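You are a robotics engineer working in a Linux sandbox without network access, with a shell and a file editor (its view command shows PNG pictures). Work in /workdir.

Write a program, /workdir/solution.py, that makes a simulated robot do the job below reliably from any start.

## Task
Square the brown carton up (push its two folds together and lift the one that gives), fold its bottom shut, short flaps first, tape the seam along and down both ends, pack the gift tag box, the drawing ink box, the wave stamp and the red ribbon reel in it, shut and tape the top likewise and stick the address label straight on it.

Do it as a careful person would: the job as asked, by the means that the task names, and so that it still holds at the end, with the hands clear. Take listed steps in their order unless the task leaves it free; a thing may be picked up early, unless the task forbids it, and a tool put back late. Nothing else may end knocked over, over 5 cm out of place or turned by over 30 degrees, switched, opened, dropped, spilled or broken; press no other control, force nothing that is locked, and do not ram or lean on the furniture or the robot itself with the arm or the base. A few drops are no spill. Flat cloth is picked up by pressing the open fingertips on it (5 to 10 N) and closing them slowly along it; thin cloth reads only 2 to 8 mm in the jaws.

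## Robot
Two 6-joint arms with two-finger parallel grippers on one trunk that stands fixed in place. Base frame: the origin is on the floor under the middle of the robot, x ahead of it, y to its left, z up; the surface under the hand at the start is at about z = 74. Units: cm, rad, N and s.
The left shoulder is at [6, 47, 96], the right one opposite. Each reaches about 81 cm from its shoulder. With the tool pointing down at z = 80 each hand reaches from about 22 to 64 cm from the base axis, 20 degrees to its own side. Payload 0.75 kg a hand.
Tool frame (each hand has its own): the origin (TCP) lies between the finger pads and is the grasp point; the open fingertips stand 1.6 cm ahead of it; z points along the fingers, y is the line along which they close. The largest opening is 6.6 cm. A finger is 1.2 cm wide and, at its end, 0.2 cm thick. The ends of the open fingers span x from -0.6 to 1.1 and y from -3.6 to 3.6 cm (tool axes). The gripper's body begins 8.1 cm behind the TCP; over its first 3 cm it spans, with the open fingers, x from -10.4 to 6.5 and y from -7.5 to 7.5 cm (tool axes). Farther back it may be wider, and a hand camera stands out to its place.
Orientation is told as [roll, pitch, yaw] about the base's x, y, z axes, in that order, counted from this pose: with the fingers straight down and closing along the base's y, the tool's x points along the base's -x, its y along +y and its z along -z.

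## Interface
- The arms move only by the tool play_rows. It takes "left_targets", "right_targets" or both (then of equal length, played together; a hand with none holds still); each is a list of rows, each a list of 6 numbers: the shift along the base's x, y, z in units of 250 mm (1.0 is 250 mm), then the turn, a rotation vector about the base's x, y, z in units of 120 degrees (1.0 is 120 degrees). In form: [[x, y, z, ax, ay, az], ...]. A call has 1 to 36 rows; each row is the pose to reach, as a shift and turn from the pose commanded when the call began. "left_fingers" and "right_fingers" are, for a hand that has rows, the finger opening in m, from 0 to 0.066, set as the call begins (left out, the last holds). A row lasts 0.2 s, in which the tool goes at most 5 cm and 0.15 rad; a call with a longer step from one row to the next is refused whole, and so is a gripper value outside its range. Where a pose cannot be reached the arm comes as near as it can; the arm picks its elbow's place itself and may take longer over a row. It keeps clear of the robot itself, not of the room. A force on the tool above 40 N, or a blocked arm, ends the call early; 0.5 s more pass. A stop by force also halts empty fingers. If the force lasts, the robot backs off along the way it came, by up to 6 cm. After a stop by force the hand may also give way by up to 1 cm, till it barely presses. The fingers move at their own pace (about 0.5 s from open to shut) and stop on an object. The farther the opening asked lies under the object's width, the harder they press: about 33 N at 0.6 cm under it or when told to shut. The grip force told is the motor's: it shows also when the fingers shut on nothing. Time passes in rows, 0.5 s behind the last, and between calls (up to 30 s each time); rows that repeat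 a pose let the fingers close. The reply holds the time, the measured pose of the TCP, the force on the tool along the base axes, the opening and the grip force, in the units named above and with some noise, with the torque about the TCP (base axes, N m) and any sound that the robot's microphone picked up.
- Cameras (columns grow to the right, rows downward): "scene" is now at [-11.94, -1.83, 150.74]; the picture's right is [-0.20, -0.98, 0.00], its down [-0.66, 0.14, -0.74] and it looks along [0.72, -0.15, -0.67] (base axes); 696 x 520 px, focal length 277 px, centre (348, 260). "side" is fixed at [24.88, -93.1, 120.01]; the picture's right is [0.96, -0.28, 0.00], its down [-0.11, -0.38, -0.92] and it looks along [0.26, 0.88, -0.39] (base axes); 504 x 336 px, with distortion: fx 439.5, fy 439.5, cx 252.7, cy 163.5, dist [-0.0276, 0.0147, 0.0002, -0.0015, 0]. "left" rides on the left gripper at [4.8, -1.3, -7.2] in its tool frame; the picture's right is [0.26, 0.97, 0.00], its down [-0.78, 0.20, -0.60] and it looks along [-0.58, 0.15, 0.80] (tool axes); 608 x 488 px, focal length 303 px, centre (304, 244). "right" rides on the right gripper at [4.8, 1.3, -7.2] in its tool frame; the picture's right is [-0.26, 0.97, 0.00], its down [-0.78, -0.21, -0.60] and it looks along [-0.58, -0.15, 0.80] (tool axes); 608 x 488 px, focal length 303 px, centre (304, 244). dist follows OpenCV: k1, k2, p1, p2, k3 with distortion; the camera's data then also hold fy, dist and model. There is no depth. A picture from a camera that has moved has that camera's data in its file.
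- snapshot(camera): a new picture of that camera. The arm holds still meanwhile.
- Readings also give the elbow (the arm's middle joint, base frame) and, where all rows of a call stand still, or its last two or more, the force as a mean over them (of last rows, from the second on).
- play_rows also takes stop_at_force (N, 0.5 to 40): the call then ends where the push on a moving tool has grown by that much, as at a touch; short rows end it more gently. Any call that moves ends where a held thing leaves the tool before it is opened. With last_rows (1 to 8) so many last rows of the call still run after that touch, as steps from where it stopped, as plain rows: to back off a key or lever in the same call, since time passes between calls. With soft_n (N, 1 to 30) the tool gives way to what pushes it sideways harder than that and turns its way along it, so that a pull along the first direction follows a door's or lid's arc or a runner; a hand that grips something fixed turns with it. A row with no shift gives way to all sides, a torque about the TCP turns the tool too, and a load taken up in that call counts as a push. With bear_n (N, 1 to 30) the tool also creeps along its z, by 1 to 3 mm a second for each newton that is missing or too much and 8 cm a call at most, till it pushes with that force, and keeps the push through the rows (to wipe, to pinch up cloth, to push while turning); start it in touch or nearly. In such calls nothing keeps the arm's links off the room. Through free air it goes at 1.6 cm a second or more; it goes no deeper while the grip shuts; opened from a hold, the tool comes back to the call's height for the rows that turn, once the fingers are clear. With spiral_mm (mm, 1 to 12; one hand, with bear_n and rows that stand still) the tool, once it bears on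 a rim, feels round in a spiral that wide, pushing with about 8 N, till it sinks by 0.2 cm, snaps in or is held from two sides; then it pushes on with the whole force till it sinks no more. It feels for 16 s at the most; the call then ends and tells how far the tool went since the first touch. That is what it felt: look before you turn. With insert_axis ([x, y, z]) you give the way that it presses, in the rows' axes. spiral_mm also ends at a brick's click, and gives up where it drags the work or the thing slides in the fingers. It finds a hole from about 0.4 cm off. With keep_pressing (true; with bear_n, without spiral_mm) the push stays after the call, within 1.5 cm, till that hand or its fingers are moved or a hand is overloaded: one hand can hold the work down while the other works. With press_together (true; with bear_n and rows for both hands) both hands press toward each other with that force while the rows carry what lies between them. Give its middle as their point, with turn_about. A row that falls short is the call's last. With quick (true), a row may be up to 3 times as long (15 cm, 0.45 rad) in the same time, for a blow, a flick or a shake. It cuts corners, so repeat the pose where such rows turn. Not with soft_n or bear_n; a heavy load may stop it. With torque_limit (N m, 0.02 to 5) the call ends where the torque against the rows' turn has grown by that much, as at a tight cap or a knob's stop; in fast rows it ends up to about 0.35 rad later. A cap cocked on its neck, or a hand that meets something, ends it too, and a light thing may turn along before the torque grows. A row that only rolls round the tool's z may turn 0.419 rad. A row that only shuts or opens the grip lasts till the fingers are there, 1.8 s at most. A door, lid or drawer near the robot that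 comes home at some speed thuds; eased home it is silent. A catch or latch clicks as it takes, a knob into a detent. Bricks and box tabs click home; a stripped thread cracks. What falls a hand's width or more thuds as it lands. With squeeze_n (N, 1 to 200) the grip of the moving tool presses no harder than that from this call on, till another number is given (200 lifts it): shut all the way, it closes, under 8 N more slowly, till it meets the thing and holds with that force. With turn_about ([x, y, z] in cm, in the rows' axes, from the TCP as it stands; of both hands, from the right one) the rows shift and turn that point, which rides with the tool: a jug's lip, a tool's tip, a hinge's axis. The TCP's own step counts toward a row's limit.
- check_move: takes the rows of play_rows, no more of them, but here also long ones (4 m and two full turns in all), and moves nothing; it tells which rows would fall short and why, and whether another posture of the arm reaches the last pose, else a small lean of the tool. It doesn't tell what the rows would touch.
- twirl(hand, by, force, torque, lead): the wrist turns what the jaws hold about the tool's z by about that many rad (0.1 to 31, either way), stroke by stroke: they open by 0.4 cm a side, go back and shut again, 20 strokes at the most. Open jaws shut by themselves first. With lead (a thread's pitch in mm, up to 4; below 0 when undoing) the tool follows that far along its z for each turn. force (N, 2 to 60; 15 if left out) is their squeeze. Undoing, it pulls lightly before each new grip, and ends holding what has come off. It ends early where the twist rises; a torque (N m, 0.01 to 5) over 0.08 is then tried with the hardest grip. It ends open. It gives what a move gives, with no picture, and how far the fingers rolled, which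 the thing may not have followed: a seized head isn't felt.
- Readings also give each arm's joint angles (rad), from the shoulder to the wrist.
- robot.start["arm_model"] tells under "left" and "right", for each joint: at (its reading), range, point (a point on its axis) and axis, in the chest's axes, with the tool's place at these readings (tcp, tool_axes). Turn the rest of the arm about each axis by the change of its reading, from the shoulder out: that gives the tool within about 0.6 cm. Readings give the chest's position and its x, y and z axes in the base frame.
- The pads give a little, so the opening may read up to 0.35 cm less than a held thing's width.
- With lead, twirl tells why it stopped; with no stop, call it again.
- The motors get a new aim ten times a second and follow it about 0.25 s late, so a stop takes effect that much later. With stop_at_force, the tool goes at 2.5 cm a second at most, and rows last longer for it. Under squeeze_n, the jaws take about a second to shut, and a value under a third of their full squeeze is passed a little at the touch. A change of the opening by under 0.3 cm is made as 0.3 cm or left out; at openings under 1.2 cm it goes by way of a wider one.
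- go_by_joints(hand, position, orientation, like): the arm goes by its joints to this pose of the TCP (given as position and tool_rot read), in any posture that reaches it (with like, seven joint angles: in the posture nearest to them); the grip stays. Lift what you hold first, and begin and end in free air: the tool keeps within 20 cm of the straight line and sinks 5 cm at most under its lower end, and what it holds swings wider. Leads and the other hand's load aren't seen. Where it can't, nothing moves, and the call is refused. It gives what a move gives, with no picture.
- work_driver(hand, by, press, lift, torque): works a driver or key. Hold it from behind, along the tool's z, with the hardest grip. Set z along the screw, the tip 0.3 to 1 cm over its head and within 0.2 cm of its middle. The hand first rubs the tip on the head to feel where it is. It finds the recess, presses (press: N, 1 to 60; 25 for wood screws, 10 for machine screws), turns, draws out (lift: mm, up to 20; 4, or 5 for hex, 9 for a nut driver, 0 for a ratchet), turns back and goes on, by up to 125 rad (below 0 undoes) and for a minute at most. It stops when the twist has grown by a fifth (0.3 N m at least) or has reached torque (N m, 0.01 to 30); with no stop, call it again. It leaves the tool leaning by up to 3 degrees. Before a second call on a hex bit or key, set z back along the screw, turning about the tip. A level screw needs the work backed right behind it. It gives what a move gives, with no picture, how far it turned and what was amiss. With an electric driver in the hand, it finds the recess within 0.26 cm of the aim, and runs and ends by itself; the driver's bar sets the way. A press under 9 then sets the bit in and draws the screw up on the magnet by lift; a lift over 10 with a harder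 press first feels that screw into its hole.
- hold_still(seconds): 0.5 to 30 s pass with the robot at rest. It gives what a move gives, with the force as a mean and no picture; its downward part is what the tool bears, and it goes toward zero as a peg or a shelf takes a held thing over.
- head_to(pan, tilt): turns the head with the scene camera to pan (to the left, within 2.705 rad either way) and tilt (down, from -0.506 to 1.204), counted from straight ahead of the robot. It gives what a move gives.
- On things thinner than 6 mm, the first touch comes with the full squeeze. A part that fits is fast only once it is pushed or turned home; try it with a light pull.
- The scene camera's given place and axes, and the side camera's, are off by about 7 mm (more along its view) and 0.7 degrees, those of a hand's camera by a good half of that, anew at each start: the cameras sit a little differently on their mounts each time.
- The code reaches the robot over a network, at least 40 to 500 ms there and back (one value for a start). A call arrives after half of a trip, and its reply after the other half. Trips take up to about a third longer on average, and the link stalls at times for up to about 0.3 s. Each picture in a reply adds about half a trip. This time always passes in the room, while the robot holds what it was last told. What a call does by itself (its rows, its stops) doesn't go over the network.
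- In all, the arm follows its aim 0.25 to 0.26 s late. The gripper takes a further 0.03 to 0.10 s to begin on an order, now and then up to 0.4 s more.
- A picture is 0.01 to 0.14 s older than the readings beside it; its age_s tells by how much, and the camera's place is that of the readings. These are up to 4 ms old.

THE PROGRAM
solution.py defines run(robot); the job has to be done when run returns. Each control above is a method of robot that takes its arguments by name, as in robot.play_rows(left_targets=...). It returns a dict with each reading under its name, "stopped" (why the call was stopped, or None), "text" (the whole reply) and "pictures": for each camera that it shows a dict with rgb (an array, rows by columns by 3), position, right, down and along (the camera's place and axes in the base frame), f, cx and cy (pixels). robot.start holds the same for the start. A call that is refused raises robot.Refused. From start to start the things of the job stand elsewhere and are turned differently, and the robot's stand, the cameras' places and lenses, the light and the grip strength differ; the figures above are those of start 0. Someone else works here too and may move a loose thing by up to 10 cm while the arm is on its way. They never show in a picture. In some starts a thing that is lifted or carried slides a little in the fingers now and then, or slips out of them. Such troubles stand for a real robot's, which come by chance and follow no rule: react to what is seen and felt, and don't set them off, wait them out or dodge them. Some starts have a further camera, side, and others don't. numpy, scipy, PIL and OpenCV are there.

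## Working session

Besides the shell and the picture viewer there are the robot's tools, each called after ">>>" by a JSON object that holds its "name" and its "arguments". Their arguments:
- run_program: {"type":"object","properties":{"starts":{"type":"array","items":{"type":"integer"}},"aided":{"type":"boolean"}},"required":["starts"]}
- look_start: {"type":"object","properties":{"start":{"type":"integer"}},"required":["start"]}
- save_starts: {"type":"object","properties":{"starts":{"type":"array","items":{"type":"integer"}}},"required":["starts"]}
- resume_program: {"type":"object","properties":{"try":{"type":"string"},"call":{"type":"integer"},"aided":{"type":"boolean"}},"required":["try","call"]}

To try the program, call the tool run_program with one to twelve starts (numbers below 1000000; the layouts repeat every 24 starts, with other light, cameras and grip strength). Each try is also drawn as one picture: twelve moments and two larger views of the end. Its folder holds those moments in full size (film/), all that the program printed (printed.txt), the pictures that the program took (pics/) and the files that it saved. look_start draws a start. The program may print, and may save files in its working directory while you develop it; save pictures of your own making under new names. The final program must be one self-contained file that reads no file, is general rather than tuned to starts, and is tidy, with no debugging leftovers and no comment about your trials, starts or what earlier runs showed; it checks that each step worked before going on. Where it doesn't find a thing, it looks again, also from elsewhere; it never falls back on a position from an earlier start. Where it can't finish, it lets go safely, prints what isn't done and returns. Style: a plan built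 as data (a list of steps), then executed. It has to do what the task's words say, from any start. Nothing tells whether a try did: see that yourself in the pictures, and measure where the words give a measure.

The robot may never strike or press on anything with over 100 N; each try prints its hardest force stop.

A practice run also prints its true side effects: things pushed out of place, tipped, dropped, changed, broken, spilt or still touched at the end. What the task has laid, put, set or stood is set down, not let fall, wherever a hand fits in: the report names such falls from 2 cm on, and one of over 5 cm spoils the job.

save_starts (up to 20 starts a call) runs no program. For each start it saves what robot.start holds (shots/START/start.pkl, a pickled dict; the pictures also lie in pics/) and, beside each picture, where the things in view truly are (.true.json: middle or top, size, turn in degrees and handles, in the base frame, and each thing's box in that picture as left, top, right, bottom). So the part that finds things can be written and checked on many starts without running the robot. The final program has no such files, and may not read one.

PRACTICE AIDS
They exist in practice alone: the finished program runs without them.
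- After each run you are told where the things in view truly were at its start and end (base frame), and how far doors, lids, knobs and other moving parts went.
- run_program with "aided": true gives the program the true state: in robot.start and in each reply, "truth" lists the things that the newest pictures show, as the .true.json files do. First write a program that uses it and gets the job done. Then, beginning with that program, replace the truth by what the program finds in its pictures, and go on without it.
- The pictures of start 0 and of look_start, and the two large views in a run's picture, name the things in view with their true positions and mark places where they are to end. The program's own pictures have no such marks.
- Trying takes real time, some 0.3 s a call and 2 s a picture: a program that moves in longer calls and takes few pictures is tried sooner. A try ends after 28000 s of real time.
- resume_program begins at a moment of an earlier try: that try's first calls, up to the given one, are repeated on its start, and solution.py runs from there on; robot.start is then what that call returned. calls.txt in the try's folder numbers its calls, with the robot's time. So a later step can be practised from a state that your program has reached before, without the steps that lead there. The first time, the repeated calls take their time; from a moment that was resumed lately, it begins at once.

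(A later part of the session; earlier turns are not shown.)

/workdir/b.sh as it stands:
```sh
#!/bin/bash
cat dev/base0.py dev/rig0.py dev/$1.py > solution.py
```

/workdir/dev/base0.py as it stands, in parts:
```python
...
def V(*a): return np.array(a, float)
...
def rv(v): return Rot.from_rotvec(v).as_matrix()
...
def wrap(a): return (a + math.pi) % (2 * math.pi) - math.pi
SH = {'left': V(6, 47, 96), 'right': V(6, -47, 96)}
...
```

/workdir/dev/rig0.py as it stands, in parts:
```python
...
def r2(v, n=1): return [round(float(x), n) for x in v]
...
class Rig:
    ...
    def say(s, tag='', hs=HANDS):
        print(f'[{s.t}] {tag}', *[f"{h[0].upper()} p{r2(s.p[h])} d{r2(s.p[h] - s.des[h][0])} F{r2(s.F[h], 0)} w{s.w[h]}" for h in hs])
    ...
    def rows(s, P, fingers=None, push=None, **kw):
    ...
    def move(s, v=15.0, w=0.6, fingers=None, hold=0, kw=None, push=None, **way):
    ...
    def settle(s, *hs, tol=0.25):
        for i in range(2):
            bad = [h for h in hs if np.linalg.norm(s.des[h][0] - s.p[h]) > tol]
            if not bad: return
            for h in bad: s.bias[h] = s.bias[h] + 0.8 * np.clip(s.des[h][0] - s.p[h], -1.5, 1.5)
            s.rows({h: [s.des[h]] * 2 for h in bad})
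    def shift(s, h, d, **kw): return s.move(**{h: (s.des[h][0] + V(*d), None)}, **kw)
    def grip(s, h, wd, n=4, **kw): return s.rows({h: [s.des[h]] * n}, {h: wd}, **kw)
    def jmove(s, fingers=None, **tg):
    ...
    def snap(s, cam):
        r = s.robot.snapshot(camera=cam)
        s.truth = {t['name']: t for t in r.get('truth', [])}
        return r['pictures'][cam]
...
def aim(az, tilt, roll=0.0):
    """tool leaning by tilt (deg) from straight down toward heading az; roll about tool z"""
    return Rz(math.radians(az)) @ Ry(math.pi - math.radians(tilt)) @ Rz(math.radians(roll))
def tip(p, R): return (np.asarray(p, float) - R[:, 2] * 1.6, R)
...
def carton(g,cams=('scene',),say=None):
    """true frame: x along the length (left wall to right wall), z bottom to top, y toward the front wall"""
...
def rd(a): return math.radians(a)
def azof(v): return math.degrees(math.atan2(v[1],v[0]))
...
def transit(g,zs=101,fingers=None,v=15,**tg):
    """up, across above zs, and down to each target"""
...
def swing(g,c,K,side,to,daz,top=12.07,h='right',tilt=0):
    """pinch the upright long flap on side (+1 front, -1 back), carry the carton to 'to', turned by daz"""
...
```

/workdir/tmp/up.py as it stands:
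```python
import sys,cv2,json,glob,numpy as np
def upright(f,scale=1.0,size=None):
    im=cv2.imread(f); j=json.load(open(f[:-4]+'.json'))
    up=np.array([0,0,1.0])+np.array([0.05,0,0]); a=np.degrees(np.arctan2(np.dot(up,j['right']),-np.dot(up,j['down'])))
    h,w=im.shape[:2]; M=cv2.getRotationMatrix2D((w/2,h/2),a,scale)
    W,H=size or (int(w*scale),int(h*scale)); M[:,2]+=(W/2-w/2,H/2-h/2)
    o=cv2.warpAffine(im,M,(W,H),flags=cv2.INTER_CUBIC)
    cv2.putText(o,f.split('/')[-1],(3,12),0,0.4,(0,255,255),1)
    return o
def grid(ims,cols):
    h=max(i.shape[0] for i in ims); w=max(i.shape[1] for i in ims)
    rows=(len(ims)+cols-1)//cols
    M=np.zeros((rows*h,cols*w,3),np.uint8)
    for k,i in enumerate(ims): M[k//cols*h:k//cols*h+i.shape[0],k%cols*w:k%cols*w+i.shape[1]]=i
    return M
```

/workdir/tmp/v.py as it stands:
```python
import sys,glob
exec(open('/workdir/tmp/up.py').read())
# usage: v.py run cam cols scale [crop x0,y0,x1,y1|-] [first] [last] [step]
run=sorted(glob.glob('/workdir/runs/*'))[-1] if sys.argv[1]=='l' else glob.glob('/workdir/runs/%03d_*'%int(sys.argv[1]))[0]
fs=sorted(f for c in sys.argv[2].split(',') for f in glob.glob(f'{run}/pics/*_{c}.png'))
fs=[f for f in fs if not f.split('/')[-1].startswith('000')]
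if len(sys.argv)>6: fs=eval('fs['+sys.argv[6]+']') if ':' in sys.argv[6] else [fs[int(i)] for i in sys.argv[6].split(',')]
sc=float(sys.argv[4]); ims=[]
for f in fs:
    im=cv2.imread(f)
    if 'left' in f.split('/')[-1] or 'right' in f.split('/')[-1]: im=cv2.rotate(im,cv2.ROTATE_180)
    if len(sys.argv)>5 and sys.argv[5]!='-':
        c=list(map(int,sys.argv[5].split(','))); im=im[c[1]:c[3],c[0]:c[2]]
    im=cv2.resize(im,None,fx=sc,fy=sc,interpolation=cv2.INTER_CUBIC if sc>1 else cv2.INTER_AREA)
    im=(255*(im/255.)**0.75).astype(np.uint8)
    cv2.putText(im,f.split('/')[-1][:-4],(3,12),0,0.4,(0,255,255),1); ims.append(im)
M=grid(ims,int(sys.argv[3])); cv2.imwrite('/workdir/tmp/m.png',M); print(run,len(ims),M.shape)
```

```bash
cd /workdir && cat >> dev/rig0.py <<'E'
ITEM={'gift tag box':(9,5.2,3),'drawing ink box':(4.2,4.2,5.5),'wave stamp':(6.4,4,2.7),'red ribbon reel':(5.2,5.2,2.4)}
def item(g,n,cams=('scene','side','right','left')):
    for c in cams:
        g.snap(c)
        if n in g.truth: t=g.truth[n]; return V(*t['centre']),t['yaw'],t.get('tilt')
def grasp_at(n,c,az,tilt,depth):
    return tip(c+Z*(ITEM[n][2]/2-depth),aim(az,tilt))
def heads(n,yaw): return [yaw+k for k in range(0,360,{'red ribbon reel':15,'drawing ink box':90}.get(n,180))]
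def pick(g,h,n,tilt=22,depth=1.3,want=None):
    c,yaw,_=item(g,n); rad=azof(c-SH[h]) if want is None else want
    az=min(heads(n,yaw),key=lambda a:abs(wrap(rd(a-rad))))
    p,R=grasp_at(n,c,az,tilt,depth)
    transit(g,zs=93,**{h:(p+Z*5,R)},fingers={h:6.6}); g.settle(h); g.move(**{h:(p,R)},v=6); g.settle(h); g.grip(h,0,kw=None) if 0 else g.rows({h:[g.des[h]]*6},{h:0},squeeze_n=15)
    g.shift(h,(0,0,3),v=6); c2,y2,t2=item(g,n,(h,'scene')); print(n,h,'held',r2(c2-c),round(y2-yaw),t2,'w',g.w[h])
    return az
def place(g,h,n,xy,az,tilt=22,depth=1.3,zs=84):
    p,R=grasp_at(n,V(*xy,74+ITEM[n][2]/2),az,tilt,depth)
    transit(g,zs=zs,**{h:(p+Z*3,R)}); g.settle(h); g.move(**{h:(p,R)},v=5,hold=1); g.grip(h,6.6,n=3); g.shift(h,(0,0,5)); print('  put',item(g,n,(h,'scene')))
def pack(g,n,a,b,rho,dz=0,tilt=22,depth=1.3):
    c,K,th=carton(g); e=K[:,0]*np.sign(K[0,0]); d=np.cross(Z,e)*np.sign(b)
    R=rv(np.cross(-Z,e)*rd(rho))@aim(azof(d),tilt)
    z=91.8-(12.4*math.cos(rd(rho))-2.1*abs(math.sin(rd(rho))))+dz
    p=V(c[0],c[1],z)+e*a+d*abs(b)
    transit(g,zs=97,right=(V(p[0],p[1],98),R)); g.settle('right'); g.move(right=(p,R),v=8,hold=2); g.say('in',('right',)); print('   before',item(g,n,('right','scene')))
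    g.grip('right',min(6.6,g.w['right']+1.2),n=3); print('   after',item(g,n,('right','scene'))); g.move(right=(V(p[0],p[1],98),R)); carton(g,say='')
E
cat > dev/e1.py <<'E'
def run(robot):
    g=Rig(robot)
    c,K,th=carton(g,say='start')
    swing(g,c,K,1,(45,-27),-10-azof(-K[:,0]))
    g.jmove(right=(V(38,-40,106),aim(0,10)))
    for n,a,b,rho,dz in (('gift tag box',3.2,3,15,0),('wave stamp',-3.2,3,-15,1),('drawing ink box',-.3,3.2,0,2),('red ribbon reel',0,-3.2,0,2)):
        pick(g,'left',n,depth=1.8); place(g,'left',n,(41,0),-40 if 'ink' in n or 'reel' in n else -80,depth=1.8)
        transit(g,zs=95,left=(V(35,22,104),aim(0,10)))
        pick(g,'right',n); pack(g,n,a,b,rho,dz)
    g.snap('right')
E
./b.sh e1
```

```text
(no output)
```

>>> {"name": "resume_program", "arguments": {"try": "053_start3", "call": 336, "aided": true}}

```text
start 3: the program crashed; ended at 470 s after 53 calls; force stops 0; side effects: gift tag box was let fall 3 cm into its place; picture: runs/058_start3/film.png
truly, at the start (base frame, cm): brown carton middle [44.0, -13.2, 74.2], turned -66.0 degrees; gift tag box middle [34.9, 10.6, 75.5], turned -77.0 degrees; brown carton inside top [39.9, -15.0, 81.3], turned -66.0 degrees; drawing ink box middle [36.0, 21.9, 76.7], turned 27.0 degrees; wave stamp middle [53.1, 9.3, 75.3], turned -143.0 degrees; red ribbon reel middle [55.3, 19.8, 75.2], turned -104.0 degrees; address label middle [64.1, 14.3, 81.5], turned -85.0 degrees; brown carton left bottom flap middle [35.2, -13.8, 74.8], turned to 0.0 degrees (shut 90.0, open 0.0); brown carton left wall middle [42.8, -10.5, 74.8], turned to 2.0 degrees (shut 90.0, open 0.0); brown carton front bottom flap middle [36.1, -16.7, 74.2], turned to 0.0 degrees (shut 90.0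, open 0.0); brown carton left top flap middle [50.3, -7.1, 74.8], turned to 0.0 degrees (shut 90.0, open 0.0); brown carton front top flap middle [51.9, -9.7, 74.2], turned to 0.0 degrees (shut 90.0, open 0.0); brown carton back bottom flap middle [41.7, -29.5, 75.1], turned to 0.0 degrees (shut 90.0, open 0.0); brown carton back wall middle [49.6, -26.0, 75.1], turned to 178.0 degrees (shut 90.0, open 0.0); brown carton back top flap middle [57.5, -22.6, 75.1], turned to 0.0 degrees (shut 90.0, open 0.0); blue tape gun middle [54.5, -46.7, 76.9], turned 22.0 degrees
truly, at the end (base frame, cm): brown carton middle [44.9, -33.4, 79.2], turned 177.0 degrees; gift tag box middle [48.5, -24.5, 76.2], turned -91.0 degrees; drawing ink box middle [36.0, 21.9, 76.7], turned 27.0 degrees; wave stamp middle [53.1, 9.3, 75.3], turned -143.0 degrees; red ribbon reel middle [55.3, 19.8, 75.2], turned -104.0 degrees; address label middle [64.1, 14.3, 81.5], turned -85.0 degrees; brown carton back top flap middle [45.1, -18.9, 87.9], turned to -1.4 degrees (shut 90.0, open 0.0); brown carton left top flap middle [55.2, -26.8, 87.5], turned to 0.0 degrees (shut 90.0, open 0.0); brown carton front top flap middle [44.9, -33.5, 87.9], turned to -1.5 degrees (shut 90.0, open 0.0); brown carton right top flap middle [34.8, -25.7, 87.5], turned to -0.0 degrees (shut 90.0, open 0.0); brown carton back wall middle [45.1, -19.0, 79.2], turned to 92.8 degrees (shut 90.0, open 0.0); brown carton left wall middle [55.2, -26.8, 79.2], turned to 87.2 degrees (shut 90.0, open 0.0); brown carton right wall middle [34.8, -25.6, 79.2], turned to 87.2 degrees (shut 90.0, open 0.0); brown carton left bottom flap middle [51.6, -26.7, 74.6], turned to 89.9 degrees (shut 90.0, open 0.0); brown carton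 back bottom flap middle [44.9, -22.6, 74.2], turned to 90.1 degrees (shut 90.0, open 0.0); label feeder middle [66.7, 14.5, 77.7], turned -85.0 degrees
truly, parts that move: brown carton left bottom flap turns from 90 (shut) to 0 (open) degrees: 0 at the start, 0 to 89.9 on the way, 89.9 at the end; brown carton left wall turns from 90 (shut) to 0 (open) degrees: 2 at the start, 2 to 87.2 on the way, 87.2 at the end; brown carton front bottom flap turns from 90 (shut) to 0 (open) degrees: 0 at the start, 0 to 90.2 on the way, 90.2 at the end; brown carton left top flap turns from 90 (shut) to 0 (open) degrees: 0 at the start, 0 to 0 on the way, 0 at the end; brown carton front top flap turns from 90 (shut) to 0 (open) degrees: 0 at the start, -1.7 to 1.2 on the way, -1.5 at the end; brown carton back bottom flap turns from 90 (shut) to 0 (open) degrees: 0 at the start, 0 to 90.1 on the way, 90.1 at the end; brown carton back wall turns from 90 (shut) to 0 (open) degrees: 178 at the start, 92.7 to 178 on the way, 92.8 at the end; brown carton back top flap turns from 90 (shut) to 0 (open) degrees: 0 at the start, -1.4 to 0.8 on the way, -1.4 at the end
resumed from /workdir/runs/053_start3/states.pkl 401.6
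[401.6] start c [42.9, -14.9, 79.2] ex [-1.0, 0.05, -0.0] ez [-0.0, -0.0, 1.0] th 87 {bt: 1, ft: 0, lb: 90, lt: 0, rt: 0} res 0.05
gift tag box left held [-0.5, 0.0, 2.6] -1 0 w 5.09
  put (array([40.7,  0. , 75.5]), -81.0, 0)
gift tag box right held [-0.3, -0.5, 1.8] 0 2 w 5.09
[466.1] in R p[48.0, -24.5, 80.5] d[-0.3, -0.1, 0.1] F[0.0, 0.0, 3.0] w5.09
   before (array([ 48. , -23.8,  79.5]), -87.0, 31)
   after (array([ 48.5, -24.5,  76.2]), -91.0, 0)
[469.4]  c [45.0, -26.2, 79.2] ex [-1.0, 0.06, -0.0] ez [-0.0, -0.0, 1.0] th 87 {bb: 90, bt: -1, ft: -2, lb: 90, lt: 0, rt: 0} res 0.07
Traceback (most recent call last):
  File "solution.py", line 467, in run
    pick(g,'left',n,depth=1.8); place(g,'left',n,(41,0),-40 if 'ink' in n or 'reel' in n else -80,depth=1.8)
    ~~~~^^^^^^^^^^^^^^^^^^^^^^
  File "solution.py", line 448, in pick
    transit(g,zs=93,**{h:(p+Z*5,R)},fingers={h:6.6}); g.settle(h); g.move(**{h:(p,R)},v=6); g.settle(h); g.grip(h,0,kw=None) if 0 else g.rows({h:[g.des[h]]*6},{h:0},squeeze_n=15)
    ~~~~~~~^^^^^^^^^^^^^^^^^^^^^^^^^^^^^^^^^^^^^^^^^
  File "solution.py", line 352, in transit
    if q0[4]*q1[4]<0 or min(abs(q0[4]),abs(q1[4]))<.12:
             ~~^^^
TypeError: 'NoneType' object is not subscriptable
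```

```bash
cd /workdir && cat >> dev/rig0.py <<'E'
def spread(g,c,d,F=3):
    n={'right':-d,'left':d}; R={h:aim(azof(-n[h])+(8 if h=='left' else 0),40) for h in n}
    at=lambda b,z: {h:tip(c+n[h]*b+Z*z,R[h]) for h in n}
    transit(g,zs=c[2]+14,**at(4.5,16),fingers={'left':5,'right':5}); g.settle(*n)
    for b,z in ((4.5,11),(5,9.5),(6.5,8.3),(8,7.6),(9,7.0)):
        g.move(**at(b,z),v=5,push={h:n[h]*F-Z*2 for h in n},hold=1); carton(g,say=f'{b} {z}')
    g.say(); g.snap('side')
    g.move(**at(8,16),push={h:0*Z for h in n}); carton(g,say='spread')
E
cat > dev/e1.py <<'E'
def run(robot):
    g=Rig(robot)
    c,K,th=carton(g,say='start')
    spread(g,c,-K[:,1])
    transit(g,zs=95,left=(V(35,22,104),aim(0,10)))
    for tilt,rho,a,b in ((22,0,0,2.8),(22,25,4.5,2.8),(22,-25,-4.5,2.8),(22,0,0,-2.8)):
        c,K,th=carton(g); e=K[:,0]*np.sign(K[0,0]); d=np.cross(Z,e)*np.sign(b)
        R=rv(np.cross(-Z,e)*rd(rho))@aim(azof(d),tilt)
        p=V(c[0],c[1],0)+e*a+d*abs(b)
        transit(g,zs=94,right=(p+Z*92,R),fingers={'right':5}); g.settle('right'); g.move(right=(p+Z*82,R),v=8); g.settle('right')
        g.move(right=(p+Z*77.2,R),v=4,hold=1); g.say(f'{tilt} {rho}',('right',)); carton(g,say=''); g.snap('side')
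        g.move(right=(p+Z*95,R))
E
./b.sh e1
```

```text
(no output)
```

>>> {"name": "resume_program", "arguments": {"try": "053_start3", "call": 336, "aided": true}}

```text
start 3: the program ran to its end; ended at 470 s after 65 calls; force stops 1, the hardest at 44 N; side effects: none; picture: runs/059_start3/film.png
truly, at the start (base frame, cm): brown carton middle [44.0, -13.2, 74.2], turned -66.0 degrees; gift tag box middle [34.9, 10.6, 75.5], turned -77.0 degrees; brown carton inside top [39.9, -15.0, 81.3], turned -66.0 degrees; drawing ink box middle [36.0, 21.9, 76.7], turned 27.0 degrees; wave stamp middle [53.1, 9.3, 75.3], turned -143.0 degrees; red ribbon reel middle [55.3, 19.8, 75.2], turned -104.0 degrees; address label middle [64.1, 14.3, 81.5], turned -85.0 degrees; brown carton left bottom flap middle [35.2, -13.8, 74.8], turned to 0.0 degrees (shut 90.0, open 0.0); brown carton left wall middle [42.8, -10.5, 74.8], turned to 2.0 degrees (shut 90.0, open 0.0); brown carton front bottom flap middle [36.1, -16.7, 74.2], turned to 0.0 degrees (shut 90.0, open 0.0); brown carton left top flap middle [50.3, -7.1, 74.8], turned to 0.0 degrees (shut 90.0, open 0.0); brown carton front top flap middle [51.9, -9.7, 74.2], turned to 0.0 degrees (shut 90.0, open 0.0); brown carton back bottom flap middle [41.7, -29.5, 75.1], turned to 0.0 degrees (shut 90.0, open 0.0); brown carton back wall middle [49.6, -26.0, 75.1], turned to 178.0 degrees (shut 90.0, open 0.0); brown carton back top flap middle [57.5, -22.6, 75.1], turned to 0.0 degrees (shut 90.0, open 0.0); blue tape gun middle [54.5, -46.7, 76.9], turned 22.0 degrees
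truly, at the end (base frame, cm): brown carton middle [43.5, -21.8, 79.2], turned 180.0 degrees; gift tag box middle [34.9, 10.6, 75.5], turned -77.0 degrees; drawing ink box middle [36.0, 21.9, 76.7], turned 27.0 degrees; wave stamp middle [53.1, 9.3, 75.3], turned -143.0 degrees; red ribbon reel middle [55.3, 19.8, 75.2], turned -104.0 degrees; address label middle [64.1, 14.3, 81.5], turned -85.0 degrees; brown carton front top flap middle [43.5, -23.2, 87.6], turned to -23.0 degrees (shut 90.0, open 0.0); brown carton back top flap middle [42.9, -7.0, 87.8], turned to -7.3 degrees (shut 90.0, open 0.0); brown carton left top flap middle [53.4, -14.6, 87.5], turned to 0.0 degrees (shut 90.0, open 0.0); brown carton right top flap middle [33.0, -14.6, 87.5], turned to -0.0 degrees (shut 90.0, open 0.0); brown carton back wall middle [42.9, -7.5, 79.2], turned to 92.8 degrees (shut 90.0, open 0.0); brown carton left wall middle [53.4, -14.6, 79.2], turned to 87.2 degrees (shut 90.0, open 0.0); brown carton right wall middle [33.0, -14.6, 79.2], turned to 87.2 degrees (shut 90.0, open 0.0); brown carton front bottom flap middle [43.5, -18.2, 74.2], turned to 90.2 degrees (shut 90.0, open 0.0); brown carton left bottom flap middle [49.8, -14.8, 74.6], turned to 89.8 degrees (shut 90.0, open 0.0); brown carton right bottom flap middle [36.6, -14.5, 74.6], turned to 89.8 degrees (shut 90.0, open 0.0)
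truly, parts that move: brown carton left bottom flap turns from 90 (shut) to 0 (open) degrees: 0 at the start, 0 to 89.9 on the way, 89.8 at the end; brown carton left wall turns from 90 (shut) to 0 (open) degrees: 2 at the start, 2 to 87.2 on the way, 87.2 at the end; brown carton front bottom flap turns from 90 (shut) to 0 (open) degrees: 0 at the start, 0 to 90.2 on the way, 90.2 at the end; brown carton left top flap turns from 90 (shut) to 0 (open) degrees: 0 at the start, 0 to 0 on the way, 0 at the end; brown carton front top flap turns from 90 (shut) to 0 (open) degrees: 0 at the start, -50 to 6.8 on the way, -23 at the end; brown carton back bottom flap turns from 90 (shut) to 0 (open) degrees: 0 at the start, 0 to 90.1 on the way, 90.1 at the end; brown carton back wall turns from 90 (shut) to 0 (open) degrees: 178 at the start, 92.7 to 178 on the way, 92.8 at the end; brown carton back top flap turns from 90 (shut) to 0 (open) degrees: 0 at the start, -21.4 to 2.6 on the way, -7.3 at the end
resumed from /workdir/runs/053_start3/states.pkl 401.6
[401.6] start c [42.9, -14.9, 79.2] ex [-1.0, 0.05, -0.0] ez [-0.0, -0.0, 1.0] th 87 {bt: 1, ft: 0, lb: 90, lt: 0, rt: 0} res 0.05
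[409.2] 4.5 11 c [42.8, -14.9, 79.2] ex [-1.0, 0.05, 0.0] ez [0.0, -0.0, 1.0] th 87 {bt: 3, ft: 4, lb: 90, lt: 0, rt: 0} res 0.03
[410.4] 5 9.5 c [42.8, -14.9, 79.2] ex [-1.0, 0.05, 0.0] ez [0.0, -0.0, 1.0] th 87 {bt: 2, ft: 7, lb: 90, lt: 0, rt: 0} res 0.03
  stopped: stopped in row 3 (right hand): the force on the tool passed its limit at 44 N (the reading
[411.7] 6.5 8.3 c [42.9, -14.8, 79.2] ex [-1.0, 0.05, -0.0] ez [-0.0, -0.0, 1.0] th 87 {bb: 90, bt: -1, ft: 0, lb: 90, lt: 0, rt: 0} res 0.04
[413.8] 8 7.6 c [42.9, -14.8, 79.2] ex [-1.0, 0.05, 0.0] ez [0.0, -0.0, 1.0] th 87 {bb: 90, bt: -9, ft: -46, lb: 90, lt: 0, rt: 0} res 0.05
[415.0] 9 7.0 c [42.9, -14.8, 79.2] ex [-1.0, 0.05, 0.0] ez [0.0, -0.0, 1.0] th 87 {bb: 90, bt: -18, ft: -50, lb: 90, lt: 0, rt: 0} res 0.05
[415.0]  L p[43.8, -5.7, 92.6] d[0.5, -0.8, 5.2] F[1.0, -3.0, 19.0] w4.94 R p[42.6, -24.2, 88.5] d[0.3, 0.7, 1.0] F[3.0, 6.0, 8.0] w4.94
[416.7] spread c [43.2, -14.6, 79.2] ex [-1.0, 0.0, -0.0] ez [-0.0, -0.0, 1.0] th 87 {bb: 90, bt: -6, ft: -23, lb: 90, lt: 0, rt: 0} res 0.06
[430.1] 22 0 R p[43.9, -10.9, 79.0] d[0.7, 0.9, 1.8] F[-4.0, -1.0, 16.0] w4.97
[430.1]  c [43.2, -14.6, 79.3] ex [-1.0, 0.0, -0.0] ez [-0.0, 0.01, 1.0] th 87 {bb: 90, bt: -8, ft: -23, lb: 90, lt: 0, rt: 0} res 0.05
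[441.0] 22 25 R p[47.6, -9.4, 80.5] d[-0.1, 2.4, 3.3] F[-7.0, -0.0, 27.0] w4.97
[441.0]  c [43.2, -14.6, 79.2] ex [-1.0, 0.0, -0.0] ez [-0.0, -0.0, 1.0] th 87 {bb: 90, bt: -21, ft: -23, lb: 90, lt: 0, rt: 0} res 0.06
[452.5] 22 -25 R p[39.8, -10.4, 80.1] d[1.1, 1.4, 2.9] F[-4.0, -1.0, 24.0] w4.97
[452.5]  c [43.2, -14.6, 79.2] ex [-1.0, 0.0, -0.0] ez [-0.0, 0.0, 1.0] th 87 {bb: 90, bt: -14, ft: -23, lb: 90, lt: 0, rt: 0} res 0.05
[467.9] 22 0 R p[43.0, -17.4, 77.1] d[-0.2, -0.0, -0.1] F[-0.0, 0.0, 1.0] w4.97
[467.9]  c [43.2, -14.6, 79.2] ex [-1.0, 0.0, -0.0] ez [-0.0, -0.0, 1.0] th 87 {bb: 90, bt: -7, ft: -23, lb: 90, lt: 0, rt: 0} res 0.05
```

```bash
cd /workdir && python3 tmp/v.py l side 5 1.4 170,30,370,240 -5:
```

```text
/workdir/runs/059_start3 5 (294, 1400, 3)
```

View /workdir/tmp/m.png

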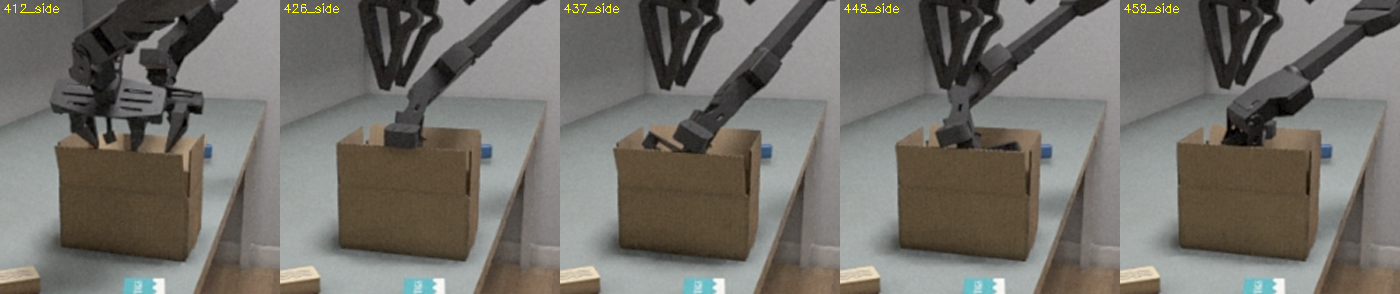

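```bash
cd /workdir; ls; ls dev runs | head -100; wc -l dev/*.py; cat dev/base0.py
```

```text
b.sh
dev
pics
runs
shots
solution.py
start0
tmp
dev:
base0.py
e1.py
rig0.py

runs:
003_start9
004_start9
005_start9
006_start9
007_start16
008_start3
009_start11
009_start9
010_start3
011_start3
012_start3
013_start3
014_start3
015_start3
016_start3
017_start3
018_start3
019_start3
020_start3
021_start3
022_start3
023_start3
024_start3
025_start3
026_start3
027_start3
028_start3
029_start3
030_start3
031_start3
032_start3
033_start3
034_start3
035_start3
036_start3
037_start3
038_start3
039_start3
040_start3
041_start3
042_start3
043_start3
044_start3
045_start3
046_start3
047_start3
048_start3
049_start3
050_start3
051_start3
052_start3
053_start3
054_start3
055_start3
056_start3
057_start3
058_start3
059_start3
   77 dev/base0.py
   12 dev/e1.py
  391 dev/rig0.py
  480 total
import math, time, os, sys, pickle
import numpy as np
import cv2
from scipy.spatial.transform import Rotation as Rot, Slerp

R0 = np.diag([-1.0, 1.0, -1.0])
def V(*a): return np.array(a, float)
def unit(v):
    v = np.asarray(v, float); return v / np.linalg.norm(v)
def rpy2R(r): return Rot.from_euler('xyz', r).as_matrix() @ R0
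def R2rpy(R): return Rot.from_matrix(R @ R0).as_euler('xyz')
def rv(v): return Rot.from_rotvec(v).as_matrix()
def logR(R): return Rot.from_matrix(R).as_rotvec()
def frame(z, y=None, x=None):
    z = unit(z)
    if y is not None:
        y = unit(np.asarray(y, float) - z * np.dot(y, z)); x = np.cross(y, z)
    else:
        x = unit(np.asarray(x, float) - z * np.dot(x, z)); y = np.cross(z, x)
    return np.column_stack([x, y, z])
CAM = {'left': (V(4.8,-1.3,-7.2), np.column_stack([unit([0.26,0.97,0]), unit([-0.78,0.2,-0.6]), unit([-0.58,0.15,0.8])])),
       'right': (V(4.8,1.3,-7.2), np.column_stack([unit([-0.26,0.97,0]), unit([-0.78,-0.21,-0.6]), unit([-0.58,-0.15,0.8])]))}
def look_pose(h, eye, target, down):
    c, C = CAM[h]
    C = Rot.from_matrix(C).as_matrix()
    W = frame(np.asarray(target,float) - eye, y=down)
    R = W @ C.T
    return np.asarray(eye,float) - R @ c, R

def Rz(a):
    c, s = math.cos(a), math.sin(a); return np.array([[c, -s, 0], [s, c, 0], [0, 0, 1.0]])
def Ry(a):
    c, s = math.cos(a), math.sin(a); return np.array([[c, 0, s], [0, 1.0, 0], [-s, 0, c]])
def Rx(a):
    c, s = math.cos(a), math.sin(a); return np.array([[1.0, 0, 0], [0, c, -s], [0, s, c]])
def wrap(a): return (a + math.pi) % (2 * math.pi) - math.pi
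SH = {'left': V(6, 47, 96), 'right': V(6, -47, 96)}
SG = {'left': -1.0, 'right': 1.0}
L1, L2, L3, A1 = 30.594, 30.0, 20.0, 0.1974
QLO = V(-3.054, -1.815, 0.035, -3.054, -1.832, -3.054)
QHI = V(3.054, 1.2217, 3.106, 3.054, 2.199, 3.054)
def fk(h, q, full=False):
    s = SG[h]
    B = Rz(s * q[0])
    e = SH[h] + B @ V(math.sin(q[1] + A1), 0, math.cos(q[1] + A1)) * L1
    F = B @ Ry(q[1] + q[2])
    w = e + F[:, 2] * L2
    R = F @ Rz(s * q[3]) @ Ry(q[4]) @ Rz(s * q[5])
    p = w + R[:, 2] * L3
    return (p, R, e, w) if full else (p, R)
def ik_all(h, p, R):
    s = SG[h]
    d = p - R[:, 2] * L3 - SH[h]
    r = math.hypot(d[0], d[1]); D = math.hypot(r, d[2])
    if D > L1 + L2 - 1e-3 or D < 5: return []
    yaw = math.atan2(d[1], d[0])
    a = math.acos((L1 * L1 + D * D - L2 * L2) / (2 * L1 * D))
    b = math.acos((L2 * L2 + D * D - L1 * L1) / (2 * L2 * D))
    t = math.atan2(r, d[2])
    q2 = t - a - A1; q3 = t + b - q2
    M = (Rz(yaw) @ Ry(q2 + q3)).T @ R
    q5 = math.acos(max(-1, min(1, M[2, 2])))
    q4 = math.atan2(M[1, 2], M[0, 2]); q6 = math.atan2(M[2, 1], -M[2, 0])
    return [V(s * yaw, q2, q3, s * q4, q5, s * q6), V(s * yaw, q2, q3, s * wrap(q4 + math.pi), -q5, s * wrap(q6 + math.pi))]
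def margin(q): return float(min((q - QLO).min(), (QHI - q).min()))
def ik(h, p, R, near=None, m=0.02):
    S = [q for q in ik_all(h, p, R) if margin(q) > m]
    if not S: return None
    if near is None: near = V(0.5, 0.3, 1.2, 0, 1.4, 0)
    return min(S, key=lambda q: np.abs(q - near)[3:5].sum())
def q6of(a): return V(*[a[i] for i in (0, 1, 3, 4, 5, 6)])
def q7of(q): return [float(v) for v in (q[0], q[1], 0, q[2], q[3], q[4], q[5])]
def jac(h, q):
    s = SG[h]; p, R, e, w = fk(h, q, True)
    B = Rz(s * q[0]); F = B @ Ry(q[1] + q[2]); G = F @ Rz(s * q[3])
    ax = [(V(0, 0, s), SH[h]), (B[:, 1], SH[h]), (B[:, 1], e), (s * F[:, 2], w), (G[:, 1], w), (s * R[:, 2], w)]
    return np.array([[*np.cross(a, p - o), *a] for a, o in ax]).T
```

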